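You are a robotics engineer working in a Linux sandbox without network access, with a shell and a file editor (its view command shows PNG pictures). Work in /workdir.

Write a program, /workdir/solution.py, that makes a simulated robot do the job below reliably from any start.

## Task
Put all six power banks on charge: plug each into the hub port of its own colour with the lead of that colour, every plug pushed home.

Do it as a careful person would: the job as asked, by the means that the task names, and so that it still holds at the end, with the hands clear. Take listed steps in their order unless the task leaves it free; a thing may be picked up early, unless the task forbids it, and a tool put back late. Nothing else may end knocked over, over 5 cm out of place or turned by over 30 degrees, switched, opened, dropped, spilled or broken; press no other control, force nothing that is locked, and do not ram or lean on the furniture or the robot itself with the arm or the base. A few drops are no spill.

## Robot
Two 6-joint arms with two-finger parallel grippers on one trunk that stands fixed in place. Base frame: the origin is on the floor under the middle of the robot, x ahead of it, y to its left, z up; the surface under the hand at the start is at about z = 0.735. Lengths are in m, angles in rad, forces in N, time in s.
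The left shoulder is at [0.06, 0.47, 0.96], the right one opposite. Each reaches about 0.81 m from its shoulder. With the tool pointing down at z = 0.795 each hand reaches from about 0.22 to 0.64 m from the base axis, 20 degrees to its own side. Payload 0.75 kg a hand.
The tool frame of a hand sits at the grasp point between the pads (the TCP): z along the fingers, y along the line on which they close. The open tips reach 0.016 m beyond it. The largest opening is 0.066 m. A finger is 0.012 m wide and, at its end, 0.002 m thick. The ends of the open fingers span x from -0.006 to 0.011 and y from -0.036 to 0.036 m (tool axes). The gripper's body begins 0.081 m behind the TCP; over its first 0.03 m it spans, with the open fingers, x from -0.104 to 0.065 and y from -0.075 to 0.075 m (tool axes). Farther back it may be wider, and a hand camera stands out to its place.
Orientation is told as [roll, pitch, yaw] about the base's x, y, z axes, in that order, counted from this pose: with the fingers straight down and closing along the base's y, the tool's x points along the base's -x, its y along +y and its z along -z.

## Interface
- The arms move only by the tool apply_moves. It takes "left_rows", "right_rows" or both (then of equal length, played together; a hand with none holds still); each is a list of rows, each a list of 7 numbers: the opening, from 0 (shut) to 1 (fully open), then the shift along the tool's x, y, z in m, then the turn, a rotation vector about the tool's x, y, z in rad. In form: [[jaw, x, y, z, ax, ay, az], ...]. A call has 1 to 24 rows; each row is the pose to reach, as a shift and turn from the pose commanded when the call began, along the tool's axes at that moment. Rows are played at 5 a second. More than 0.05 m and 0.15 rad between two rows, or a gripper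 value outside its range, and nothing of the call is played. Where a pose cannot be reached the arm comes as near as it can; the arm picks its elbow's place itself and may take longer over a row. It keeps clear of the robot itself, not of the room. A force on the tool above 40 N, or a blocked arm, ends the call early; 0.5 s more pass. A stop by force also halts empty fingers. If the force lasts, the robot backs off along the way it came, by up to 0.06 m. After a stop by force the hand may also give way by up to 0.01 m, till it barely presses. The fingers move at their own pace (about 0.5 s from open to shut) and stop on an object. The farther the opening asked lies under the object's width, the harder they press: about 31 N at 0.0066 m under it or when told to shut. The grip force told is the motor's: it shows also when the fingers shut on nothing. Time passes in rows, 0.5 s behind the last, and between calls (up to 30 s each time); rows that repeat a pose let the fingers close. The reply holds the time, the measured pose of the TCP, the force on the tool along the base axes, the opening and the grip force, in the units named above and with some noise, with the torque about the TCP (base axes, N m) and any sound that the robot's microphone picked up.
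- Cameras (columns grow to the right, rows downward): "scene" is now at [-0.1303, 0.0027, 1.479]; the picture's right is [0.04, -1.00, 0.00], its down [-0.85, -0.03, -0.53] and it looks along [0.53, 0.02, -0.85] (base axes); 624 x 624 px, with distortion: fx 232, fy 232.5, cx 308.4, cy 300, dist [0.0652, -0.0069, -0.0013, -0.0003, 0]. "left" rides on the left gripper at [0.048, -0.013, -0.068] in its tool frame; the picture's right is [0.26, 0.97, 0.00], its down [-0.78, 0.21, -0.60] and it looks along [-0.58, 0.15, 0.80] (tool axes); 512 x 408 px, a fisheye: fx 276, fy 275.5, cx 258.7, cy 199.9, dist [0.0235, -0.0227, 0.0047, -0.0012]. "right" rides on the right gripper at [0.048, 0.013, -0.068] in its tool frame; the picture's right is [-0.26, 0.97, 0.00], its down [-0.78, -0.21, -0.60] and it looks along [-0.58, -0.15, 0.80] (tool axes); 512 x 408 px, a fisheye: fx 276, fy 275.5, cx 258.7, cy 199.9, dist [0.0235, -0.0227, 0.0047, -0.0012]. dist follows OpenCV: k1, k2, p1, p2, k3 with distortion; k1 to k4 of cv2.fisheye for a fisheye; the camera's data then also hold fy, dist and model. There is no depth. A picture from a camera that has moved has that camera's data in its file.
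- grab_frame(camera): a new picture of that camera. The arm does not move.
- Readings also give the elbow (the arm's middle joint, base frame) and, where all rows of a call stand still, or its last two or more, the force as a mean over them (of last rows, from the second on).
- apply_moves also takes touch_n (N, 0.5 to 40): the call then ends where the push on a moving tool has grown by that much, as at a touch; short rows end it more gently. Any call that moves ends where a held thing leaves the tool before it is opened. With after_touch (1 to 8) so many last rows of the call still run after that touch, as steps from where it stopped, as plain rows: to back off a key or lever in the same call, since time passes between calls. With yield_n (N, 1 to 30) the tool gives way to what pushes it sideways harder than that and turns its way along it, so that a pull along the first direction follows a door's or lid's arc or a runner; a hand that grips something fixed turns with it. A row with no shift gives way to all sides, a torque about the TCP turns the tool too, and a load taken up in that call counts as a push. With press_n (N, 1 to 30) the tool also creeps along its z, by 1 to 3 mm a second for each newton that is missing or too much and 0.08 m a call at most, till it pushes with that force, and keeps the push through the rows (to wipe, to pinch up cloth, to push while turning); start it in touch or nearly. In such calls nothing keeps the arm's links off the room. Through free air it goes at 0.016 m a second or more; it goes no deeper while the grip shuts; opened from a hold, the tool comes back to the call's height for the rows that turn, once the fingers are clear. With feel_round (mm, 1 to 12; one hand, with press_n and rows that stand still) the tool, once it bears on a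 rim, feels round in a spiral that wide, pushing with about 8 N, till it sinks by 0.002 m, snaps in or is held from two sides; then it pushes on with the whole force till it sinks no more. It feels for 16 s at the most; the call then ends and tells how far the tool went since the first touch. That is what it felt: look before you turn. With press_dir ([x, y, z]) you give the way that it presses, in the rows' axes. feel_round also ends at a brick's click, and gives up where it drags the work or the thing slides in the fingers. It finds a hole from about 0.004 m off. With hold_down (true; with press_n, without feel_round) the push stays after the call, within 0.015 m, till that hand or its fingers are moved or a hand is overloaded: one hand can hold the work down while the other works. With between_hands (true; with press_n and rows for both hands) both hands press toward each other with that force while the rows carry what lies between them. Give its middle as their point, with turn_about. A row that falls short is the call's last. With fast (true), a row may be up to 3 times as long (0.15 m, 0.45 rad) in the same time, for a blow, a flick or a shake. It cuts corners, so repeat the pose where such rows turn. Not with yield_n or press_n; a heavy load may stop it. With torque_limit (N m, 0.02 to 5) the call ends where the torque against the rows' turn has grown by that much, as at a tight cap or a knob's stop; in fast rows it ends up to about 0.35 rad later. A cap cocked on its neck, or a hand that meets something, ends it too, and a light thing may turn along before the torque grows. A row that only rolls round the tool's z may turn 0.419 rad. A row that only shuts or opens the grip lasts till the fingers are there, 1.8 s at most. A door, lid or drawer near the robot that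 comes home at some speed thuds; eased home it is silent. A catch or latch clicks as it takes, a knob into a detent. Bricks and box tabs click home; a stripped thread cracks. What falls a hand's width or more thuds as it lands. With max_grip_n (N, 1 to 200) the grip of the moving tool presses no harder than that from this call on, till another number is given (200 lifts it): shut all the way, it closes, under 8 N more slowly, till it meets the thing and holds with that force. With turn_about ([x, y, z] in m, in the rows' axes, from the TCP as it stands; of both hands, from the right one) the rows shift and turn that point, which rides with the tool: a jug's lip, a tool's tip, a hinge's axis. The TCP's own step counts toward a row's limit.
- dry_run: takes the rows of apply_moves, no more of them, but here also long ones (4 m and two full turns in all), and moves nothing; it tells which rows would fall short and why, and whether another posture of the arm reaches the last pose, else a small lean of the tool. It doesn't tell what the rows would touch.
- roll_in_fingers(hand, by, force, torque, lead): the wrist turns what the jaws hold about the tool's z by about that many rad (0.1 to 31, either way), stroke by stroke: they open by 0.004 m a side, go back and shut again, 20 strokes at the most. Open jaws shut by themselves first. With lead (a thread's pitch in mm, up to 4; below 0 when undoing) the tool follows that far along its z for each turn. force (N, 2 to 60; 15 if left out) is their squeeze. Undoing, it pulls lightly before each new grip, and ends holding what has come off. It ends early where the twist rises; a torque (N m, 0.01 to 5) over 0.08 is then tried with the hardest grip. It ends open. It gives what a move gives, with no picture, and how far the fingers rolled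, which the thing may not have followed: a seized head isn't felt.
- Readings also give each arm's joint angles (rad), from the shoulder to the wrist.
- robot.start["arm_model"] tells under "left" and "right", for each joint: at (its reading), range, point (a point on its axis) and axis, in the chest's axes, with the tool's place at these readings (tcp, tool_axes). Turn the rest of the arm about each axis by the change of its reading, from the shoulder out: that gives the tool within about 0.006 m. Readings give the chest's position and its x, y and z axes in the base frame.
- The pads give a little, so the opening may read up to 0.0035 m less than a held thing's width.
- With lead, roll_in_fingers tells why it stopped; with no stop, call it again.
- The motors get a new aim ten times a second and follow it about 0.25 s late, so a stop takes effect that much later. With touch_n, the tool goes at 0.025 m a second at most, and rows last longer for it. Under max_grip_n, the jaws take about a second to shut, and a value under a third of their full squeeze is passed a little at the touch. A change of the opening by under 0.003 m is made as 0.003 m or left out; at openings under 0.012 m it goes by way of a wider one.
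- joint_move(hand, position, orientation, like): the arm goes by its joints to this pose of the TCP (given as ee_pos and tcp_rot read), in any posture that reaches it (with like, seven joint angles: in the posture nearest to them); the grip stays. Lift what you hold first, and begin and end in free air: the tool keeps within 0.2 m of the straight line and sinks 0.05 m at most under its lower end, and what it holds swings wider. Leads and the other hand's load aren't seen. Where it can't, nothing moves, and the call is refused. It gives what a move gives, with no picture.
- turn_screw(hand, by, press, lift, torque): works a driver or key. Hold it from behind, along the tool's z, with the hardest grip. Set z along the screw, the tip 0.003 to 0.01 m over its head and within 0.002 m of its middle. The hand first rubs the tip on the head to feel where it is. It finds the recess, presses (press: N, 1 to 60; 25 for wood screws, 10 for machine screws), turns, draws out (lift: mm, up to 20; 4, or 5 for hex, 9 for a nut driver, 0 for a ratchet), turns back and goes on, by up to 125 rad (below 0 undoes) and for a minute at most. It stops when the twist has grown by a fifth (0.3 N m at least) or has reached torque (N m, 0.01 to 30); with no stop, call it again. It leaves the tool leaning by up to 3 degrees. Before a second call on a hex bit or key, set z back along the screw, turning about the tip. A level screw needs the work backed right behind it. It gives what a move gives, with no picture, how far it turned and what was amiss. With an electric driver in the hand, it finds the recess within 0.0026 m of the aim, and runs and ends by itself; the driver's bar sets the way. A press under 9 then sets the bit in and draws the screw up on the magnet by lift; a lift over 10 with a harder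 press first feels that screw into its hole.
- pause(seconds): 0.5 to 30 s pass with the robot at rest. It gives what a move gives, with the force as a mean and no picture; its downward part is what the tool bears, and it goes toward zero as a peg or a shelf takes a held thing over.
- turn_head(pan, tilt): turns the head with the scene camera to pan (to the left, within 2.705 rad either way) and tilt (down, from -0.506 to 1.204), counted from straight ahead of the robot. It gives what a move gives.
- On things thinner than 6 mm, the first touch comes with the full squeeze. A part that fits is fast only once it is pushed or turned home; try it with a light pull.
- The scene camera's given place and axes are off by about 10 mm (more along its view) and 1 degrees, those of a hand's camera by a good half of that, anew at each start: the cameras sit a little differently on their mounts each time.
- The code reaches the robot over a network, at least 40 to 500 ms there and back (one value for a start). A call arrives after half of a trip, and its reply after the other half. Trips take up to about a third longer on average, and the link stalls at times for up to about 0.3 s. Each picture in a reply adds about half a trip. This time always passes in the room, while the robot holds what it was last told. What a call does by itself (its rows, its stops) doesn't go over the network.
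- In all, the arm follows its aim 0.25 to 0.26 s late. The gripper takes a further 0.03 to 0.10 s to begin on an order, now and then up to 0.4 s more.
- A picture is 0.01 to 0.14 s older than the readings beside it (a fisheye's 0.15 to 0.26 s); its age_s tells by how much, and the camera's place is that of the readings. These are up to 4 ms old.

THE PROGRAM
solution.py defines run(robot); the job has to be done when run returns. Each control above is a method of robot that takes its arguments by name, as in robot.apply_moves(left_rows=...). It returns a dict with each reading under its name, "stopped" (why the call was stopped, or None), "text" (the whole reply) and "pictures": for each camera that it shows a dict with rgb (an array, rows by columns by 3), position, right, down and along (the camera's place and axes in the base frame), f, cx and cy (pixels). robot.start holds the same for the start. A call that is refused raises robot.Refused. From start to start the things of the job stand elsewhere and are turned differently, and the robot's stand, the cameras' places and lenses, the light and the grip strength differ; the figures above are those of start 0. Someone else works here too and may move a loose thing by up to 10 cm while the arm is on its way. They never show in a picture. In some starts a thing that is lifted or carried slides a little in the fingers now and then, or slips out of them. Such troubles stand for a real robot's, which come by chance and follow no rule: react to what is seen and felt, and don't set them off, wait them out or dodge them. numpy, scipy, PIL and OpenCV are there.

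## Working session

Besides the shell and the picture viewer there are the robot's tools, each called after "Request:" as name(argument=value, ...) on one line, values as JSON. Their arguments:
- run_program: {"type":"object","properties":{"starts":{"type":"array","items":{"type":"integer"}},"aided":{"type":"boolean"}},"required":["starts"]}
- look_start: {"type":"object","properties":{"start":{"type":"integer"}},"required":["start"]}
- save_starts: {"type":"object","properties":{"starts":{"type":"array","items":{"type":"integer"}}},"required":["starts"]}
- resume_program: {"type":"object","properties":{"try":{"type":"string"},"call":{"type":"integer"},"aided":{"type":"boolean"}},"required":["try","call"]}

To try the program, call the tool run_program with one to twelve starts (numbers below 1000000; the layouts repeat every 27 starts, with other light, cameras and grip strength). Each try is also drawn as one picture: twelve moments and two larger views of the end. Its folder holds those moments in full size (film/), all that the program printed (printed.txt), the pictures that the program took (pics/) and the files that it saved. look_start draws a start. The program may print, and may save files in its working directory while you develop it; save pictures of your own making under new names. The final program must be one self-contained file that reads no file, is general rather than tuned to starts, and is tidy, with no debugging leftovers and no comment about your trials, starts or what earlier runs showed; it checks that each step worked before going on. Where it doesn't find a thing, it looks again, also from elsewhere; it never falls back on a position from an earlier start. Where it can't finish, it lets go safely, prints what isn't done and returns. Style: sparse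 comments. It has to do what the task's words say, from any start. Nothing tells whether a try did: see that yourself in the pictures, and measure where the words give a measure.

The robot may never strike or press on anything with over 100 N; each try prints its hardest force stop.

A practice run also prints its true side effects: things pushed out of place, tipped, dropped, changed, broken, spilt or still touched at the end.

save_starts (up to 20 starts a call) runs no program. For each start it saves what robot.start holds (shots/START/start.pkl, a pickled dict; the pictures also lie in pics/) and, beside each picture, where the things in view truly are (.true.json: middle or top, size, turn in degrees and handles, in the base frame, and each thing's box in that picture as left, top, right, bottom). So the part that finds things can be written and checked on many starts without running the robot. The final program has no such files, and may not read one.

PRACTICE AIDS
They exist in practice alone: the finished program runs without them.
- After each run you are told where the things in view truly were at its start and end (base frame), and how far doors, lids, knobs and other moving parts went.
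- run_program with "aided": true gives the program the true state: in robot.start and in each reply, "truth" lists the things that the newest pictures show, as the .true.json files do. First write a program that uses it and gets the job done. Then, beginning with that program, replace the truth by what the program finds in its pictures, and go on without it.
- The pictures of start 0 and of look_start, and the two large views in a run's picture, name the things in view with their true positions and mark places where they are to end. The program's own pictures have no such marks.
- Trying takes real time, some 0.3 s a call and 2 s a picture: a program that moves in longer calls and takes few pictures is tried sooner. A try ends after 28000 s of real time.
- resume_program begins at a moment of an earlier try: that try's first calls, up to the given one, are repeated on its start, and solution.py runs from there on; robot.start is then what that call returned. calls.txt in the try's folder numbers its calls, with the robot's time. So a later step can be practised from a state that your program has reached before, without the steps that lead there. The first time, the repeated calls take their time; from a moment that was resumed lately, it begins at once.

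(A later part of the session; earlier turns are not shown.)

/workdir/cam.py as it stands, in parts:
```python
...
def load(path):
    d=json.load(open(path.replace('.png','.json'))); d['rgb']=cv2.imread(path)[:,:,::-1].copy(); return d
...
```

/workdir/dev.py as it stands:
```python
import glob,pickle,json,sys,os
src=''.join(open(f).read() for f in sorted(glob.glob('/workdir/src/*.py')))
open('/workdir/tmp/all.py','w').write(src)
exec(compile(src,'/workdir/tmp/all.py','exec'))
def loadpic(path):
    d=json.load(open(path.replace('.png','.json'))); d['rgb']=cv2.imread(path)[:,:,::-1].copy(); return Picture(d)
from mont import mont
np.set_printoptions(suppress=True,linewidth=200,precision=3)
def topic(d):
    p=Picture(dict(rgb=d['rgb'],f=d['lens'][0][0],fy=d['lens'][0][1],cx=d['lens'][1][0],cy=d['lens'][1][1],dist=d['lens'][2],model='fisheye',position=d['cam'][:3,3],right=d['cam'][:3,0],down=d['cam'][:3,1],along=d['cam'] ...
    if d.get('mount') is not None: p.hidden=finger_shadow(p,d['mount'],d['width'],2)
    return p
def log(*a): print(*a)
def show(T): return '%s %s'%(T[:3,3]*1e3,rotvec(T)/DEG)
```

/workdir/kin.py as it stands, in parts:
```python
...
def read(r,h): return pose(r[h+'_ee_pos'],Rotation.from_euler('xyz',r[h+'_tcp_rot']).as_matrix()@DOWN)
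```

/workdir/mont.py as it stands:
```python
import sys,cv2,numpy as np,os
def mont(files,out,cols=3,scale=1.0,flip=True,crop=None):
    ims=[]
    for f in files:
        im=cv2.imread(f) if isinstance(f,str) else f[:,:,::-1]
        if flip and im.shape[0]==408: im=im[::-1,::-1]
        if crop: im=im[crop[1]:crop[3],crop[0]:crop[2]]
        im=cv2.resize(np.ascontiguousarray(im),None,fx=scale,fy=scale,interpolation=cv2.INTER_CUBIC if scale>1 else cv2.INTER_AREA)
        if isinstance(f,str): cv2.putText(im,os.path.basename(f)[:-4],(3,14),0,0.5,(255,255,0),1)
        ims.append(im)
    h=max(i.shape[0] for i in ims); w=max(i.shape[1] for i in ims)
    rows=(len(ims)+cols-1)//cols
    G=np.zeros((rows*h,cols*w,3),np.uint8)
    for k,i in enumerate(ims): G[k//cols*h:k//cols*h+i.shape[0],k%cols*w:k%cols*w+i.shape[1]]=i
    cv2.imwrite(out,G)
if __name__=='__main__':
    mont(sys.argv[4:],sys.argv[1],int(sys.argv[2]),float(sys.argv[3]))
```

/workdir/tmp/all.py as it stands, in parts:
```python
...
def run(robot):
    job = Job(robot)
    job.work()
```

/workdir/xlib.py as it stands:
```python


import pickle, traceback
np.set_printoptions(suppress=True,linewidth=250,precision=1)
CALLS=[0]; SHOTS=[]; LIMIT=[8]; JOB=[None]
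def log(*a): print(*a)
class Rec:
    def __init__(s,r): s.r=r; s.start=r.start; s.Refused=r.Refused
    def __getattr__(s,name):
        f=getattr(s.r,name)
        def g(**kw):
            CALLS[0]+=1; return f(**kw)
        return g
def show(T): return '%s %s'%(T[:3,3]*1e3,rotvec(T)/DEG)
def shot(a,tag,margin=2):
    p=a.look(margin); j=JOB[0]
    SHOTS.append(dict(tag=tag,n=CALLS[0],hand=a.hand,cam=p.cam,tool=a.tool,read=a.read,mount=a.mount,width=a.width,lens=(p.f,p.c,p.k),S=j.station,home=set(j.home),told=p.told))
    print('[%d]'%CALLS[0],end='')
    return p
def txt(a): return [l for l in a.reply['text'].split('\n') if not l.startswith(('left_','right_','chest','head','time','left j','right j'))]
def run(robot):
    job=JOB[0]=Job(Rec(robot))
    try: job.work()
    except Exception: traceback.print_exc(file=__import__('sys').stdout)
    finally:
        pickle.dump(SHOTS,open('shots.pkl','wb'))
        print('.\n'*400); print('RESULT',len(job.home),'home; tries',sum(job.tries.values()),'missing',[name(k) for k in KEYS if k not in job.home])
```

```bash
cd /workdir; sed -i "s/print('.\\\\n'\*400)/print(' '*3000)/" xlib.py; grep -n "RESULT" xlib.py; grep -v '^\.$' runs/021_start0/printed.txt | cut -c1-220 | head -230
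```

```text
27:        print(' '*3000); print('RESULT',len(job.home),'home; tries',sum(job.tries.values()),'missing',[name(k) for k in KEYS if k not in job.home])
mount left [ 46.8  -8.4 -68.9] [-31.6 -23.9  72.5] 0.98
mount right [ 37.9  14.1 -66.8] [-25.4 -33.4 101.2] 1.00
[17]station left 1.00 196 [441.3  72.2 749.7] [-4.7  0.9 -1.3] [0. 0. 0. 0. 0. 0.]
[20]station right 1.00 207 [422.1  82.1 736.3] [ 2.   1.8 -8.6] [ 0.   0.   0.   0.   0.1 -0.1]
S [424.4  78.8 735. ] [ 0.   0.  -7.9] edge 0.246 [(array([-0.1, -0.7, -1.4]), array([ 4.7, -1.2, -6.5])), (array([0.1, 0.7, 1.3]), array([-2.1, -1.7,  0.8]))]
[23]   saw wide red plug 0.93 [557.6 389.4] 15
   saw narrow red plug 0.93 [567.4 349.3] 15
   saw wide yellow plug 0.94 [363.6 263.6] 20
   saw narrow yellow plug 0.90 [375.7 226.5] 20
[25]   saw wide green plug 0.92 [543.3 514.9] -25
   saw narrow green plug 0.94 [523.5 477.8] -25
[28]   saw narrow blue plug 0.60 [ 532.7 -283.5] 20
   saw narrow blue plug 0.15 [ 559.1 -318.5] -10
   saw narrow pink plug 0.41 [ 558.2 -308.4] -5
   saw wide white plug 0.80 [ 456.6 -176. ] -10
   saw narrow white plug 0.64 [ 450.6 -218.9] -15
[30]   saw wide blue plug 0.90 [ 549.2 -279.6] 30
   saw narrow blue plug 0.87 [ 570.7 -317.3] 25
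   saw narrow pink plug 0.46 [ 581.3 -301.5] 10
   saw narrow white plug 0.31 [ 203.6 -536.7] -170
[32]   saw narrow pink plug 0.90 [ 623.4 -304.6] 0
   saw narrow white plug 0.64 [ 467.6 -169.6] -5
   saw narrow white plug 0.65 [ 459.6 -208.2] 0
[34]   saw narrow pink plug 0.73 [ 615.8 -304.6] 0
   saw wide pink plug 0.52 [ 618.8 -262.8] 5
[36]   saw wide pink plug 0.91 [ 614. -267.] -5
   saw narrow pink plug 0.94 [ 612.  -307.4] -5
   saw narrow pink plug 0.46 [ 565.4 -296.9] 15
[38]   saw wide white plug 0.86 [ 458. -173.] -10
   saw narrow white plug 0.90 [ 452.3 -213.3] -10
[41]   saw wide yellow plug 0.98 [363.7 263.3] 20
   saw narrow yellow plug 0.99 [376.6 225.2] 20
PLAN narrow yellow plug cost 0.00 left 0.45 False dock from [-67.4 138.5   4. ] [ 0.   0.  27.9]
[43] mid 1.00 0.98 61 [373.2 225.4 736.2] [ 1.2 -0.2 18.9]
[47] near 0.94 51 [373.5 225.9 736.7] [ 1.9 -0.2 19.1] [0.  0.4 0.9 0.4]
 down [1.1 1.5 1. ] [1.1 1.2 6.5]
[53] open 0.96 45 [-13.4  -1.5  22.7] [   1.  -154.2    1.6] width 0.011 30.7
 carried [-3.5  6.4  2.6] 0.011
[56]  entry p 20/15 0.83 s 226 1.00 hold [-13.4  22.1] 25.3 tip [-90.1   3.3   4.9] [ 0.6 -1.1  0.1] sh 0.1 F [-3.5  6.4  2.6]
[58]  down  p 18/22 1.00 s 217 1.00 hold [-13.1  21.5] 25.0 tip [-21.7  -0.3  -2.3] [ 0.5 -0.2 -0.2] sh 0.1 F [-7.1  7.6  0.6]
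[59]  off   p 17/21 0.94 s 216 1.00 hold [-12.7  20.9] 24.4 tip [-22.2  -0.4  -1.8] [ 0.5 -0.8 -0.2] sh 0.1 F [-7.1  7.6  0.6]
[61]  al0   p 21/18 0.84 s 198 0.99 hold [-12.6  21. ] 25.8 tip [-5.1  1.3  1. ] [ 0.1  0.9 -0.1] sh 0.0 F [-8.   7.7  1.2]
[63]  al1   p 18/19 0.90 s 194 1.00 hold [-12.5  20.7] 25.4 tip [-3.6 -1.   0.6] [ 0.3 -0.4  0. ] sh 0.0 F [-6.9  7.4  0.8]
[65]  al2   p 19/17 0.90 s 178 1.00 hold [-12.5  20.6] 25.1 tip [-1.9  1.  -0.5] [-0.  -0.3 -0.1] sh 0.0 F [-6.9  7.6  1.6]
[67]  al3   p 16/16 0.89 s 182 0.99 hold [-12.4  20.5] 25.7 tip [-2.6 -0.2  0.8] [ 0.1  0.4 -0.1] sh 0.0 F [-7.6  7.3  2. ]
[69]  in    p 19/16 0.95 s 171 0.99 hold [-12.3  20.3] 25.0 tip [ 0.8 -1.7 -0.2] [ 0.  -0.1 -0. ] sh 0.0 F [-9.9  7.9  5.6]
  push 3 gone 0.1 [-0.3 -0. ] [0.2 0. ] F [-13.2   6.5   5.7] []
  push 6 gone 0.1 [-0.4 -0. ] [0.4 0. ] F [-16.2   8.4   4. ] []
  push 9 gone 0.3 [-0.3 -0. ] [0.6 0.1] F [-17.    8.4   4.7] []
  push 11 gone 0.4 [-0.3 -0. ] [0.8 0.1] F [-15.    5.2   6.1] []
  push 13 gone 0.5 [-0.2 -0.1] [0.9 0.2] F [-21.8   9.9   5.8] []
  push 15 gone 0.6 [-0.3 -0.2] [1.  0.5] F [-17.3   5.4   5.7] []
  push 17 gone 0.7 [-0.2 -0.2] [1.1 0.8] F [-25.8  11.4   5.9] []
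  push 19 gone 1.1 [ 0.1 -0.2] [1.1 1. ] F [-22.5   8.7   5.1] []
  push 21 gone 2.8 [ 0.6 -0.3] [0.7 1.4] F [-26.9  12.9   2.6] []
[79]  push  p 18/20 0.72 s 157 0.98 hold [-12.3  20. ] 24.4 tip [ 3.3 -1.   0.2] [ 0.4 -0.9 -0.2] sh 0.0 F [-24.9  16.3   2.8]
  push 21 gone 6.7 [0.8 0.9] [0.2 0.3] F [-21.5   9.    1.6] ['heard: snap']
  push 21 gone 7.0 [ 0.8 -0.2] [-0.3  0.6] F [-28.2  12.9   3.7] []
[83]  end   p 17/19 0.71 s 135 0.99 hold [-12.4  19.9] 24.0 tip [ 7.3 -1.   0.2] [ 0.1 -0.9  0.2] sh 0.0 F [-11.5   8.7   9.5]
HOME narrow yellow plug 85
[87]   saw wide yellow plug 0.98 [372.3 271.8] 75
   saw wide yellow plug 0.31 [426.6 105.9] 15
PLAN wide yellow plug cost 0.12 left 0.25 False dock from [-79.5 182.9   4. ] [ 0.   0.  82.7]
[89] mid 0.98 0.98 80 [367.2 272.8 737.3] [ 0.5 -0.7 77.7]
[93] near 1.00 78 [365.9 272.2 737.2] [ 1.  -1.3 77.9] [0.  0.4 0.9 0.4]
 down [1.5 0.2 0.9] [ 0.5 -1.   3.8]
[98] open 0.84 64 [-18.5   1.7  19.3] [  -0.  -167.2    0.1] width 0.0151 31.2
 carried [-5.4  4.4  2.4] 0.0151
[102]  entry p 39/39 0.83 s 121 0.95 hold [-18.9  17.9] 12.1 tip [-35.9   4.2  52.6] [-0.7 -0.3 -0.5] sh 0.0 F [-5.4  4.4  2.4]
[104]  down  p 36/35 0.78 s 48 1.00 hold [-18.7  17.7] 13.6 tip [-20.4   2.6  -0.8] [ 0.1  1.7 -0.1] sh 0.0 F [-6.2  5.3  4.2]
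[105]  off   p 36/35 0.80 s 48 1.00 hold [-18.5  17.4] 13.9 tip [-20.6   2.5  -0.5] [ 0.1  2.  -0.1] sh 0.0 F [-6.2  5.3  4.2]
[107]  al0   p 40/40 0.87 s 51 0.94 hold [-18.3  16.9] 13.0 tip [-8.   1.2  0.2] [ 0.4 -0.6  0.2] sh 0.0 F [-6.8  5.   3. ]
[109]  al1   p 32/30 0.73 s 52 0.95 hold [-18.1  16.8] 13.8 tip [ 0.2 -0.4 -1.1] [ 0.2  0.3 -0.2] sh 0.0 F [-7.9  6.5  2.9]
[111]  al2   p 42/27 0.93 s 53 0.95 hold [-18.1  16.7] 13.6 tip [-3.2  0.5  1. ] [-0.1 -0.2 -0.1] sh 0.0 F [-6.7  5.3  2.2]
[113]  al3   p 38/28 0.86 s 52 0.95 hold [-18.   16.7] 13.8 tip [-1.8  0.1  0.2] [0.  0.2 0.1] sh 0.0 F [-6.2  5.6  2.1]
[115]  in    p 36/25 0.82 s 53 0.95 hold [-17.9  16.7] 14.3 tip [ 0.7 -1.1 -1.1] [ 0.1  0.8 -0.1] sh 0.0 F [-8.9  7.5  3.6]
  push 3 gone 0.4 [0.6 0.1] [-0.4 -0.1] F [-9.5  4.7  3.3] []
  push 6 gone 1.6 [0.6 0.2] [-0.8 -0.3] F [-9.4  4.3  3.3] []
  push 6 gone 1.8 [0.7 0.1] [-1.2 -0.4] F [-13.    7.3   4.2] []
  push 9 gone 2.2 [ 0.6 -0. ] [-1.5 -0.4] F [-15.2   7.7   4.8] []
  push 11 gone 2.2 [ 0.5 -0.1] [-1.8 -0.2] F [-19.    9.2   5.6] []
  push 13 gone 2.3 [ 0.7 -0.1] [-2.2  0. ] F [-15.    6.3   5.1] []
  push 15 gone 2.4 [ 0.7 -0.2] [-2.7  0.3] F [-20.5   9.4   4.7] []
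  push 17 gone 2.5 [ 0.7 -0.2] [-3.   0.7] F [-24.2  12.2   4.9] []
  push 19 gone 3.6 [ 0.8 -0. ] [-3.   0.7] F [-21.5  10.    5.3] []
[125]  push  p 27/29 0.63 s 56 0.95 hold [-17.8  15.8] 12.4 tip [ 2.7 -0.2 -0.2] [ 0.2 -0.9  0.3] sh 0.0 F [-20.1  12.4   5.5]
  push 19 gone 4.4 [ 0.7 -0.3] [-3.   1.1] F [-25.6  13.5   3.3] []
  push 19 gone 4.5 [ 0.7 -0.3] [-3.   1.6] F [-25.9  12.8   2.3] []
  push 21 gone 9.0 [1.  0.3] [-3.   1.2] F [-21.7  10.7  -1.7] ['heard: snap']
  push 21 gone 9.3 [0.9 0.2] [-3.   0.9] F [-28.3  14.3   2.1] []
[131]  end   p 29/29 0.66 s 69 0.97 hold [-17.7  15.9] 12.4 tip [ 9.  -0.3  0.3] [ 0.2 -0.8  0.1] sh 0.0 F [-4.5  3.   7.9]
HOME wide yellow plug 133
[137]   saw wide white plug 0.97 [ 457.4 -174.4] -10
   saw narrow white plug 0.95 [ 450.4 -214.1] -10
PLAN wide white plug cost 0.00 right 0.45 False dock from [  59.4 -248.     4. ] [ 0.   0.  -2.9]
[139] mid 0.92 0.80 64 [ 457.3 -182.5  734. ] [ -0.   -0.7 -10.3]
[143] near 0.73 53 [ 456.1 -182.6  737.1] [  0.6   1.  -10.6] [0.  0.4 0.9 0.4]
 down [0.4 0.8 2.2] [-1.7 -1.2 14.4]
[148] open 0.70 50 [-16.6  -1.   26.3] [   0.5 -152.7    0.5] width 0.0151 31.6
 carried [ -4.  -10.9   1.8] 0.0148
[151]  entry p 14/20 0.67 SLID s 122 0.89 hold [-19.8  29.2] 56.0 tip [-27.1  -3.8  38.8] [-1.1 28.9  0.1] sh -0.0 F [ -4.  -10.9   1.8]
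[153]  down  p 20/24 0.67 s 60 0.91 hold [-19.8  29.1] 56.1 tip [-20.7   7.4   1.8] [1.1 0.2 0.6] sh -0.0 F [-1.8 -9.9  5. ]
[154]  off   p 20/26 0.67 s 55 0.83 hold [-19.7  29.1] 56.3 tip [-20.1   7.1   1.1] [1.3 0.4 0.5] sh -0.0 F [-1.8 -9.9  5. ]
[156]  al0   p 20/22 0.67 s 52 0.84 hold [-19.7  29.1] 56.3 tip [-4.7 -0.2  0.7] [ 0.  -0.2 -0.3] sh 0.0 F [-1.5 -1.4  4.5]
[158]  al1   p 20/20 0.67 s 50 0.81 hold [-19.7  29. ] 56.2 tip [-2.7 -2.8 -2. ] [-0.6  0.1 -0.2] sh 0.0 F [-3.6 -6.8  6. ]
[160]  al2   p 20/20 0.67 s 50 0.79 hold [-19.7  29. ] 56.3 tip [-2.9 -1.5 -1.8] [-0.2  0.2 -0.1] sh 0.0 F [-2.8 -4.7  4.8]
[162]  al3   p 19/19 0.63 s 55 0.90 hold [-19.7  29. ] 56.4 tip [-2.   0.4 -0.3] [-0.  -0.3  0.2] sh -0.0 F [-2.5 -6.9  3.6]
[164]  in    p 19/19 0.63 s 53 0.84 hold [-19.7  29. ] 56.4 tip [ 3.3 -1.3 -0.8] [-0.  -0.  -0.1] sh -0.0 F [-2.5 -5.3  3.9]
  push 3 gone 4.3 [0.3 0.6] [-0.2 -0.8] F [-1.8 -3.7  3.3] []
[166]  push  p 20/20 0.67 s 56 0.88 hold [-19.7  28.9] 56.3 tip [ 7.6 -1.4 -0.4] [ 0.1 -0.  -0.2] sh -0.0 F [-2.3 -3.4  3.3]
  push 3 gone 8.8 [-0.2  0.8] [-0.1 -1.8] F [-1.7 -8.   4.7] []
[168]  push  p 20/20 0.67 s 49 0.83 hold [-19.6  29. ] 56.7 tip [12.  -2.  -0.4] [-0.2  0.3 -0.1] sh 0.0 F [-2.9 -7.6  4.9]
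  push 3 gone 9.3 [0.2 0.1] [-0.2 -1.9] F [-4.  -8.4  5.2] []
  push 6 gone 9.1 [ 0.9 -0.6] [-0.7 -1.1] F [-4.1 -3.5  4.3] []
  push 9 gone 9.3 [ 1.  -0.7] [-1.3 -0.3] F [ -5.8 -10.4   4.4] []
  push 11 gone 9.3 [ 1.  -0.7] [-1.9  0.6] F [-6.5 -6.2  2.4] []
  push 13 gone 9.3 [ 0.8 -0.1] [-2.4  0.7] F [-6.7 -6.9  2.8] []
  push 15 gone 9.4 [ 0.8 -0.1] [-2.8  0.8] F [-6.9 -5.4  2.5] []
  push 17 gone 9.4 [ 0.8 -0. ] [-3.   0.8] F [-7.9  0.3  1.1] []
  push 19 gone 9.3 [ 1.1 -0. ] [-3.   0.8] F [-8.6 -8.3  2.2] []
  push 21 gone 9.4 [ 1.1 -0. ] [-3.   0.8] F [-9.6 -2.5  1.1] []
  push 23 gone 9.4 [ 1.1 -0. ] [-3.   0.8] F [-9.5  1.4 -0.5] []
[180]  end   p 20/20 0.67 s 48 0.79 hold [-19.7  29. ] 56.5 tip [12.3  0.6 -3. ] [-0.2  0.4  0.1] sh -0.0 F [ 1.7  3.2 -0.4]
HOME wide white plug 182
[185]   saw narrow white plug 0.22 [ 435.7 -139.8] 25
   saw narrow white plug 0.19 [ 420.8 -178. ] -95
[187][189]   saw narrow white plug 0.97 [ 381.8 -171.6] -40
PLAN narrow white plug cost 0.00 right 0.45 False dock from [  -8.1 -247.1    4. ] [  0.    0.  -31.7]
[191] mid 0.75 0.90 56 [ 374.3 -176.9  737.6] [  0.2   0.5 -40.3]
[194] near 0.85 45 [ 374.2 -177.6  738.7] [ -0.4   0.9 -40.9] [0.  0.4 0.9 0.4]
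 down [0.4 1.2 1. ] [0.9 1.4 2.6]
[200] open 0.74 39 [-15.3  -1.1  24. ] [  -0.1 -153.5   -1.2] width 0.011 30.8
 carried [-3.3 -8.4  3.2] 0.011
[203]  entry p 12/12 0.52 s 100 1.00 hold [-15.4  22.8] 25.3 tip [-88.5  -9.1   4.5] [-0.5 -1.1 -0.5] sh -0.1 F [-3.3 -8.4  3.2]
[205]  down  p 15/11 0.65 s 78 0.99 hold [-15.8  21.8] 22.9 tip [-20.5  -5.   -0.6] [-0.7 -1.8 -0.5] sh 0.3 F [-5.6 -9.   1.3]
[206]  off   p 17/16 0.71 s 78 0.99 hold [-15.8  21.7] 22.5 tip [-20.5  -5.1  -0.6] [-0.7 -2.2 -0.5] sh 0.4 F [-5.6 -9.   1.3]
[208]  al0   p 14/10 0.56 s 74 0.96 hold [-15.4  21.6] 22.8 tip [-7.9 -0.5 -1.7] [-0.1  0.2 -0.2] sh 0.6 F [-6.4 -9.2  2. ]
[210]  al1   p 12/10 0.50 s 47 1.00 hold [-15.3  21.6] 23.3 tip [-3.8  1.9  0.8] [0.2 0.5 0.3] sh -0.1 F [-7.5 -9.2  1.3]
[212]  al2   p 13/10 0.57 s 40 1.00 hold [-15.3  21.5] 23.5 tip [-2.2  0.1  0.6] [-0.1  0.3 -0. ] sh -0.1 F [-5.7 -9.7  1.6]
[214]  in    p 19/19 0.86 s 39 1.00 hold [-15.8  21.5] 24.4 tip [-0.2  2.1 -0.2] [-0.1  1.5  0.3] sh -0.1 F [ -9.1 -10.7   1.6]
  push 3 gone 0.5 [1.3 0.2] [-0.8 -0.3] F [-4.6 -2.1  3.3] []
  push 6 gone 0.5 [1.3 0. ] [-1.6 -0.3] F [-7.9 -6.7  3.2] []
  push 9 gone 0.5 [ 1.1 -0.3] [-2.3  0.1] F [-10.   -8.5   2.6] []
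  push 11 gone 0.5 [ 1.3 -0.3] [-3.   0.4] F [-10.4  -6.9   2.6] []
  push 13 gone 0.5 [ 1.  -0.3] [-3.   0.8] F [-10.3  -5.3   2.2] []
  push 15 gone 0.5 [ 1.  -0.2] [-3.   1.1] F [-11.2  -4.7   1.9] []
  push 17 gone 0.5 [ 1.  -0.3] [-3.   1.5] F [-11.1  -4.    1.2] []
  push 19 gone 0.6 [ 1.1 -0.1] [-3.   1.7] F [-13.2  -7.1   0.3] []
  push 21 gone 0.6 [ 1.  -0.1] [-3.   1.9] F [-15.5  -9.3   0.3] []
  push 23 gone 0.6 [ 1.1 -0.1] [-3.  2.] F [-16.3  -9.6  -0. ] []
[226]  end   p 18/11 0.82 s 46 1.00 hold [-15.8  21.5] 25.3 tip [-0.   2.4 -2.4] [-0.2  2.3  0.2] sh 0.7 F [1.8 4.4 1.4]
[228]  off   p 18/13 0.82 s 77 0.94 hold [-15.8  21.4] 25.3 tip [-21.1  -0.7  -2.2] [-0.3  0.6 -0.2] sh -0.1 F [ 7.9 11.  -5.3]
[230]  al0   p 16/16 0.73 s 63 0.98 hold [-15.8  21.5] 25.6 tip [-7.9 -0.7  0.4] [-0.   0.3 -0.2] sh -0.1 F [-6.7 -9.1  2.1]
[232]  al1   p 18/11 0.82 s 39 1.00 hold [-15.9  21.5] 25.3 tip [-1.7  0.5  0.2] [ 0.3 -0.4  0. ] sh -0.1 F [-6.9 -8.2  1.5]
[234]  in    p 18/12 0.82 s 38 1.00 hold [-15.8  21.5] 25.4 tip [-0.5  2.2  0.1] [-0.   0.4  0.4] sh -0.1 F [-9.1 -9.7  1.8]
  push 3 gone 0.5 [ 0.2 -0. ] [-0.1  0. ] F [ -8.6 -11.1   2.8] []
  push 6 gone 1.0 [ 0.7 -0. ] [-0.6  0. ] F [-6.5 -4.   4.8] []
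  push 9 gone 1.0 [ 0.6 -0.1] [-0.9  0.2] F [-10.5  -8.9   3.7] []
  push 11 gone 1.1 [ 0.5 -0.2] [-1.2  0.4] F [-13.  -12.1   3.8] []
  push 13 gone 1.1 [ 0.4 -0.3] [-1.5  0.8] F [-9.9 -4.7  2.4] []
  push 15 gone 1.2 [ 0.2 -0.4] [-1.6  1.3] F [-12.9 -10.5   2.5] []
  push 17 gone 1.4 [ 0.2 -0.3] [-1.7  1.7] F [-12.3  -5.7   1.7] []
  push 19 gone 1.4 [ 0.1 -0.4] [-1.8  2.1] F [-14.3  -8.5   2.2] []
  push 21 gone 1.3 [-0.2 -0.4] [-1.7  2.6] F [-16.1 -10.8   1.4] []
  push 23 gone 1.5 [-0.3 -0.4] [-1.5  3.1] F [-17.5 -12.7   1.1] []
[246]  end   p 17/10 0.81 s 37 0.97 hold [-16.4  20.8] 23.7 tip [ 0.6  2.4 -0.7] [-0.3 -1.3  0.3] sh -0.1 F [-4.  -4.1  2.9]
[248]  off   p 17/9 0.81 s 84 0.98 hold [-16.2  20.4] 22.8 tip [-22.4  -1.7  -1. ] [-0.3 -0.9  0.2] sh 0.8 F [ 7.2 10.9 -6. ]
[250]  al0   p 18/10 0.82 s 64 0.97 hold [-16.   20.1] 22.0 tip [-7.   1.8  2.1] [ 0.1 -0.8 -0.1] sh -0.1 F [ -6.4 -10.    1.6]
[252]  al1   p 18/10 0.75 s 47 1.00 hold [-15.9  19.9] 21.6 tip [-2.9 -0.2  1.1] [ 0.2 -0.5 -0.1] sh -0.1 F [-7.1 -9.2  1.1]
[254]  in    p 17/10 0.77 s 44 1.00 hold [-16.  20.] 22.1 tip [-0.7  1.7  0.3] [-0.3  1.   0.2] sh -0.1 F [-9.  -9.8  2.1]
  push 3 gone 0.6 [0.7 0.2] [-0.4 -0.2] F [-4.2 -2.8  2.1] []
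  push 6 gone 0.6 [0.5 0.1] [-0.8 -0.4] F [ -9.8 -10.8   1.3] []
  push 9 gone 0.7 [ 0.5 -0.1] [-1.1 -0.2] F [-12.9 -13.    2.3] []
  push 11 gone 0.8 [ 0.4 -0.1] [-1.3 -0.1] F [-13.  -12.2   1.4] []
  push 13 gone 0.8 [ 0.3 -0.3] [-1.5  0.3] F [-13.7 -11.7   2.1] []
  push 15 gone 1.1 [ 0.4 -0.4] [-1.7  0.8] F [-16.2 -14.4   2.1] []
  push 17 gone 1.1 [ 0.4 -0.4] [-1.9  1.3] F [-13.4  -7.4   2.2] []
  push 19 gone 1.2 [ 0.3 -0.4] [-2.1  1.8] F [-15.6 -10.6   0.9] []
  push 21 gone 1.4 [ 0.2 -0.4] [-2.3  2.3] F [-14.6  -6.6   2. ] []
  push 23 gone 2.8 [-0.3  0.1] [-2.1  2.2] F [-17.1 -10.8   0.9] []
[265]  push  p 18/10 0.82 s 39 1.00 hold [-15.7  20.3] 23.9 tip [0.4 2.1 0.2] [-1.3  1.8  0.6] sh -0.1 F [-18.5  -8.2   0.6]
  push 23 gone 2.8 [-0.2 -0.1] [-1.9  2.3] F [-16.2  -9.3   1.1] []
[268]  end   p 19/12 0.83 s 38 1.00 hold [-16.4  20.2] 23.2 tip [ 1.   1.8 -0.9] [-0.4  2.2 -0.2] sh -0.1 F [-0.7  1.   3.6]
[270]  off   p 18/13 0.78 s 81 0.91 hold [-16.5  20.1] 22.2 tip [-20.8   1.4   0.6] [ 0.1 -0.8  0.1] sh -0.1 F [ 8.3 11.7 -4.6]
[272]  al0   p 19/12 0.83 s 73 0.99 hold [-16.4  20. ] 21.9 tip [-6.8  0.2 -0.6] [ 0.1 -0.2 -0.3] sh -0.1 F [-6.4 -8.6  1.7]
[274]  al1   p 19/10 0.79 s 44 1.00 hold [-16.3  19.8] 21.0 tip [-1.9 -0.7 -1. ] [-0.2 -1.  -0.1] sh -0.1 F [-7.4 -8.8  1.2]
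[276]  in    p 19/19 0.79 s 41 1.00 hold [-16.3  19.9] 21.2 tip [-0.1  1.2 -2.1] [-0.1  0.2  0.1] sh -0.1 F [ -8.6 -10.    1.7]
  push 3 gone 0.1 [0.5 0.3] [-0.3 -0.3] F [ -9.  -11.5   1.7] []
  push 6 gone 0.2 [0.6 0.3] [-0.7 -0.7] F [-10.7 -12.4   1.9] []
  push 9 gone 0.5 [2.1 0.6] [-1.9 -1.4] F [-7.8 -4.7  2.4] []
  push 11 gone 0.5 [2.1 0.4] [-3.  -1.9] F [-6.7  0.2  3.1] []
  push 13 gone 0.6 [1.9 0.2] [-3.  -2.1] F [-10.   -5.3   2.4] []
  push 15 gone 0.6 [2.  0.2] [-3.  -2.4] F [-12.2  -8.7   2.9] []
  push 17 gone 0.6 [1.9 0.1] [-3.  -2.5] F [-12.3  -6.1   2.4] []
  push 19 gone 0.6 [ 2.  -0.2] [-3.  -2.2] F [-13.9  -8.1   2.8] []
  push 21 gone 0.6 [ 1.9 -0.3] [-3.  -1.8] F [-17.3 -12.9   2.1] []
  push 23 gone 0.6 [ 2.  -0.3] [-3.  -1.4] F [-15.   -6.4   2. ] []
[288]  end   p 19/10 0.79 s 48 0.96 hold [-16.3  19.8] 21.2 tip [-0.2  2.4 -4.3] [-0.3  0.7 -0.1] sh 0.1 F [2.8 4.9 0.4]
the narrow white plug did not go in; looking again
[294]   saw narrow white plug 0.60 [405.2 -51.7] 25
[296]   saw narrow white plug 0.41 [405.4 -60.7] 5
[299]   saw narrow white plug 0.49 [364.8 -43.8] -155
[302]PLAN narrow white plug cost 0.62 right 0.65 False dock from [  -6.7 -134.1    4. ] [ 0.   0.  32.7]
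[304] mid 0.68 0.84 49 [401.1 -56.5 739.7] [-0.7 -0.1 24.9]
[308] near 0.93 43 [401.  -57.8 740.1] [ 0.6  0.2 24.9] [11.2 16.4 21.1  7.4]
 down [ 0.  -0.2  0.2] [-3.7 -5.8  6. ]
[312] open 0.93 41 [-15.3   0.1  28.2] [   0.  -142.3    0.7] width 0.011 30.7
 carried [-3.  -9.7  2. ] 0.011
[315]  entry p 5/14 0.67 SLID s 143 0.99 hold [-15.7  28.4] 55.5 tip [-85.    4.2   4.4] [-0.  18.   0.2] sh 0.5 F [-3.  -9.7  2. ]
[317]  down  p 15/13 0.75 s 54 1.00 hold [-15.5  28.3] 55.5 tip [-23.3   3.1   1.1] [ 0.5 -0.   0.2] sh -0.1 F [-3.4 -7.7  3.8]
[318]  off   p 15/13 0.75 s 55 0.98 hold [-15.4  28.2] 55.6 tip [-23.    3.4   0.7] [0.5 0.  0.2] sh -0.1 F [-3.4 -7.7  3.8]
[320]  al0   p 14/13 0.70 s 35 1.00 hold [-15.4  27.9] 55.5 tip [-6.8 -1.6 -1.6] [ 0.  -0.  -0.2] sh -0.1 F [-4.1 -7.9  3.5]
[322]  al1   p 13/12 0.65 s 27 1.00 hold [-15.2  27.6] 55.7 tip [-2.3  0.2  0.9] [ 0.1  0.2 -0.3] sh -0.1 F [-4.7 -7.1  4.6]
[324]  al2   p 12/11 0.60 s 27 1.00 hold [-15.   27.5] 55.6 tip [-3.   0.2  1.2] [-0.1 -0.3 -0.2] sh -0.1 F [-3.8 -6.9  4.1]
[326]  al3   p 10/13 0.50 s 31 0.91 hold [-15.   27.5] 55.6 tip [-2.4  0.1 -2. ] [-0.1  0.3  0.3] sh -0.1 F [-3.6 -5.   2.7]
[328]  al4   p 0/11 0.58 SLID s 28 1.00 hold [-15.   27.5] 55.6 tip [-2.6  0.5  0.1] [-0.2 -0.1  0.1] sh -0.1 F [-4.5 -6.   3.8]
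[330]  in    p 0/12 0.63 SLID s 26 1.00 hold [-13.4  30.3] 57.2 tip [ 3.2 -0.2 -2.6] [ 0.1  1.4 -0.2] sh -0.1 F [-5.7 -7.5  4.8]
  push 3 gone 0.7 [1.4 0.4] [-0.8 -0.5] F [-5.4 -8.   4.7] []
  push 3 gone 1.0 [1.8 0.4] [-1.9 -1. ] F [-5.7 -7.2  5.1] []
  push 6 gone 1.3 [1.9 0.1] [-3.  -1.2] F [-6.6 -7.9  5.9] []
  push 9 gone 1.4 [1.9 0. ] [-3.  -1.2] F [-7.9 -8.5  4.4] []
  push 11 gone 1.4 [1.9 0. ] [-3.  -1.3] F [-7.8 -6.7  4.4] []
  push 13 gone 1.5 [1.9 0. ] [-3.  -1.3] F [-7.8 -1.5  3.4] []
  push 15 gone 1.6 [ 1.5 -0. ] [-3.  -1.3] F [-9.7 -7.6  4.3] []
  push 17 gone 1.7 [ 1.5 -0. ] [-3.  -1.2] F [-10.7  -8.7   4.8] []
  push 19 gone 1.7 [ 1.5 -0.1] [-3.  -1.1] F [-10.5  -4.1   3.8] []
  push 21 gone 1.8 [ 1.5 -0.1] [-3.  -0.9] F [-11.4  -5.6   3.8] []
  push 23 gone 1.8 [ 1.3 -0.1] [-3.  -0.7] F [-11.8  -2.8   2.7] []
[343]  end   p 13/12 0.68 s 26 1.00 hold [-13.6  30.1] 57.0 tip [ 5.   1.5 -2.7] [-0.3  1.   0.1] sh -0.1 F [-2.9 -3.5  3.9]
[345]  off   p 12/12 0.63 s 50 1.00 hold [-13.5  30. ] 56.9 tip [-20.3   1.4  -0.2] [ 0.   0.2 -0.1] sh -0.1 F [ 4.   8.4 -6.4]
```

View /workdir/runs/021_start0/film.png

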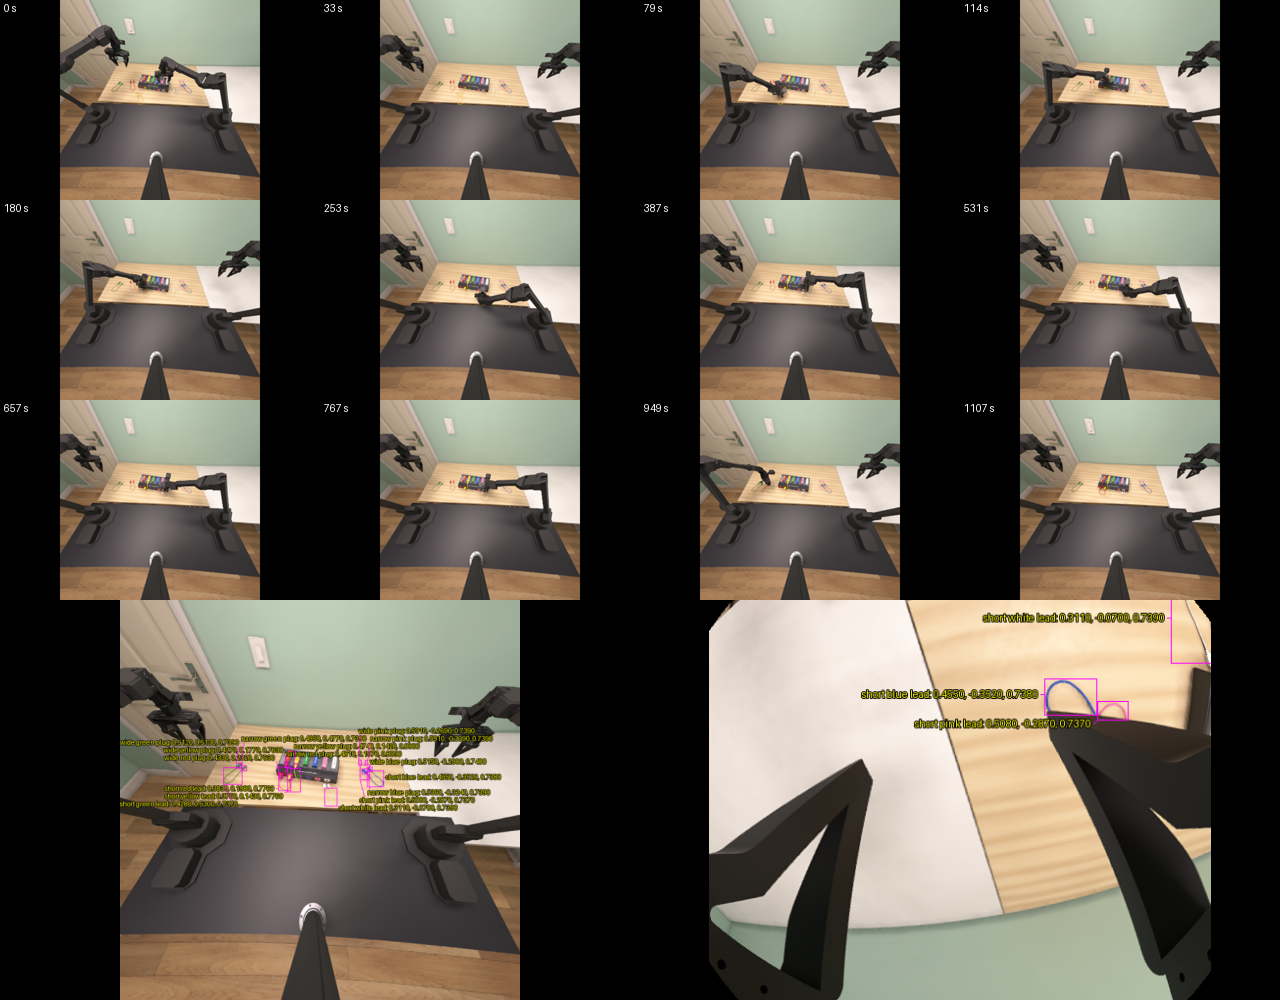

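```bash
cd /workdir; grep -v '^\.$' runs/021_start0/printed.txt | cut -c1-190 | tail -n +231 | grep -v "^  push [0-9]* gone.*\[\]$" | grep -E "PLAN|HOME|looking|snap|end|open|SHORT"; ls runs/021_start0/pics | sed -n '1,3p;40,46p'; ls runs/021_start0/pics | wc -l; head -5 runs/021_start0/calls.txt | cut -c1-150
```

```text
[365]  end   p 12/12 0.63 s 27 1.00 hold [-13.3  29.5] 56.9 tip [ 4.2  2.2 -1.4] [ 0.1 -0.7  0.6] sh -0.1 F [-0.4 -1.2  1.6]
could not line up the narrow white plug; looking again
[393]PLAN narrow white plug cost 0.76 right 0.65 False dock from [  -4.9 -136.9    4. ] [ 0.   0.  32.7]
[403] open 0.93 41 [-13.1  -0.6  26.3] [  -0.6 -141.9   -0.5] width 0.011 31.2
[429]  end   p 10/13 0.83 s 17 0.94 hold [-13.1  26.3] 38.1 tip [ 2.   2.7 -1.1] [-0.2  0.   0.4] sh -0.1 F [-1.7 -3.2  1.9]
[452]  end   p 10/12 0.83 s 17 0.94 hold [-13.1  26.3] 38.1 tip [ 2.5  1.9 -2.1] [ 0.1 -0.2 -0.1] sh -0.1 F [-2.   0.4  5.2]
[476]  end   p 10/12 0.83 s 19 1.00 hold [-13.1  26.3] 38.1 tip [1.6 3.1 1.8] [ 0.3  0.1 -0. ] sh -0.1 F [-3.5 -5.3  1.7]
[499]  end   p 10/11 0.77 s 17 0.94 hold [-13.1  26.3] 38.1 tip [ 3.4  1.5 -3.1] [-0.   0.  -0.1] sh -0.1 F [-3.6 -2.3  5.3]
the narrow white plug did not go in; looking again
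PLAN narrow white plug cost 0.28 right 0.55 False dock from [  -2.9 -148.1    4. ] [ 0.   0.  22.5]
[514] open 0.93 43 [-13.9   0.4  24.4] [  -0.7 -148.7   -0.2] width 0.011 30.9
[542]  end   p 13/11 0.81 s 24 0.89 hold [-14.   23.1] 30.9 tip [ 0.7  3.6 -1.3] [0.1 0.5 0.3] sh -0.2 F [-3.8 -5.5  1.7]
[563]  end   p 14/11 0.82 s 26 0.90 hold [-14.1  22.4] 28.9 tip [ 0.5  3.8 -1.7] [ 0.1 -1.1  0.3] sh -0.1 F [1.6 3.5 1.3]
[591]  end   p 14/11 0.78 s 23 1.00 hold [-13.9  22. ] 28.5 tip [0.5 2.1 0.3] [ 0.2  0.1 -0.2] sh -0.1 F [-4.5 -4.1  4. ]
[613]  end   p 13/11 0.57 s 26 0.90 hold [-14.1  21.5] 26.2 tip [-0.1  3.5 -1. ] [-0.1 -1.5  0.2] sh -0.1 F [1.1 3.1 1.1]
the narrow white plug did not go in; looking again
[627]PLAN narrow white plug cost 0.00 right 0.45 False dock from [ -14.3 -110.3    4. ] [ 0.   0.  12.5]
the narrow white plug is not where it was; looking again
[641]PLAN narrow white plug cost 0.00 right 0.45 False dock from [ -14.8 -109.8    4. ] [ 0.   0.  12.5]
the narrow white plug is not where it was; looking again
PLAN narrow red plug cost 0.60 left 0.12 False dock from [ 99.6 283.5   4. ] [ 0.   0.  22.5]
[659] open 0.98 61 [-18.   -0.6  16. ] [   0.3 -176.4    2.4] width 0.011 31.5
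  push 15 gone 6.1 [-0.1 -0.1] [1.5 1.1] F [-26.4   8.9   0.4] ['heard: snap']
[687]  end   p 21/23 0.66 s 56 0.47 hold [-15.8  11.5] 0.8 tip [ 6.5 -0.2  0.3] [0.5 1.9 0.2] sh 0.0 F [-7.   4.3  6.5]
could not make out the port; looking again
PLAN narrow red plug cost 0.02 left 0.45 False dock from [-21.4 271.9   4. ] [ 0.   0.  57.5]
the narrow red plug is not where it was; looking again
PLAN wide red plug cost 0.21 left 0.25 False dock from [-23.8 261.9   4. ] [ 0.   0.  62.5]
[720] open 0.87 66 [-19.8  -1.8  18.9] [  -0.9 -168.4   -1.3] width 0.0148 30.5
  push 13 gone 7.7 [-0.4  0.4] [2.2 1.5] F [-17.1   5.3   1.6] ['heard: snap']
[744]  end   p 31/31 0.69 s 41 1.00 hold [-19.4  19.7] 12.6 tip [ 7.6 -0.1  1. ] [ 0.5 -0.2  0.2] sh 0.0 F [-5.7  2.4  6.9]
HOME wide red plug 746
[749][751][753][755][757][759][761][763][766][768][770][772][774][776]did not find the narrow red plug; looking again
000_left.json
000_left.png
000_right.json
054_left.png
058_left.json
058_left.png
065_left.json
065_left.png
069_left.json
069_left.png
490
1 2.2 s apply_moves
2 6.2 s apply_moves
3 8.0 s apply_moves
4 9.2 s apply_moves
5 9.3 s grab_frame
```

```bash
cd /workdir; ls runs/021_start0/pics/*.png | sed 's/.*\///' | tr '\n' ' ' | cut -c1-1500; cat >> dev.py <<'EOF'
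def shots(run):
    if isinstance(run,int): run=sorted(glob.glob('/workdir/runs/%03d_*'%run))[0]
    elif not run.startswith('/'): run=sorted(glob.glob('/workdir/runs/'+run+'*'))[0]
    L=pickle.load(open(run+'/shots.pkl','rb')); out={}
    for d in L:
        d['file']='%s/pics/%03d_%s.png'%(run,d['n'],d['hand']); out[d['n']]=d
    return out
def getpic(d):
    if 'rgb' not in d: d['rgb']=cv2.imread(d['file'])[:,:,::-1].copy()
    return topic(d)
EOF
```

```text
000_left.png 000_right.png 000_scene.png 006_left.png 008_left.png 013_right.png 015_right.png 018_scene.png 020_left.png 024_right.png 028_left.png 031_left.png 035_right.png 037_right.png 040_right.png 042_right.png 045_right.png 047_right.png 051_left.png 054_left.png 058_left.png 065_left.png 069_left.png 072_left.png 073_left.png 075_left.png 078_left.png 080_left.png 083_left.png 085_left.png 097_left.png 102_left.png 107_left.png 110_left.png 114_left.png 120_left.png 125_left.png 127_left.png 128_left.png 130_left.png 133_left.png 135_left.png 137_left.png 140_left.png 151_left.png 158_left.png 165_right.png 167_right.png 171_right.png 177_right.png 180_right.png 183_right.png 184_right.png 186_right.png 188_right.png 190_right.png 192_right.png 195_right.png 197_right.png 199_right.png 212_right.png 218_right.png 220_right.png 222_right.png 224_right.png 227_right.png 234_right.png 237_right.png 239_right.png 240_right.png 243_right.png 245_right.png 247_right.png 249_right.png 262_right.png 265_right.png 267_right.png 269_right.png 271_right.png 284_right.png 286_right.png 288_right.png 291_right.png 293_right.png 304_right.png 308_right.png 310_right.png 312_right.png 314_right.png 316_right.png 329_right.png 336_right.png 338_right.png 341_left.png 344_right.png 347_right.png 351_right.png 355_right.png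 358_right.png 360_right.png 361_right.png 363_right.png 365_right.png 368_right.png 370_right.png 372_right.png 374_right.png 388_right.png 390_right.png 392_right
```

```bash
cd /workdir; python3 - <<'EOF'
s=open('dev.py').read()
s=s.replace("""    for d in L:
        d['file']='%s/pics/%03d_%s.png'%(run,d['n'],d['hand']); out[d['n']]=d
""","""    F=sorted([f for f in glob.glob(run+'/pics/*.png') if 'scene' not in f],key=lambda f:int(os.path.basename(f).split('_')[0]))[-len(L):]
    for d,f in zip(L,F):
        assert d['hand'] in os.path.basename(f)
        d['file']=f; out[d['n']]=d
""")
s+='''
def sheet(S,ns,out,cols=3,scale=0.8,crop=None,over=None):
    ims=[]
    for n in ns:
        d=S[n]; p=getpic(d); im=d['rgb'].copy()
        if over: im=over(d,p,im)
        im=np.ascontiguousarray(im[::-1,::-1])
        if crop: im=im[crop[1]:crop[3],crop[0]:crop[2]]
        im=cv2.resize(np.ascontiguousarray(im),None,fx=scale,fy=scale,interpolation=cv2.INTER_CUBIC if scale>1 else cv2.INTER_AREA)
        cv2.putText(im,'%d %s'%(n,d['tag']),(3,14),0,0.5,(0,255,255),1); ims.append(im)
    mont(ims,out,cols,1.0,flip=False)
'''
open('dev.py','w').write(s)
EOF
python3 -c "
from dev import *
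S=shots(21)
sheet(S,[148,151,164,180,214,315],'tmp/a.png',3,0.9)"
```

```text
(no output)
```

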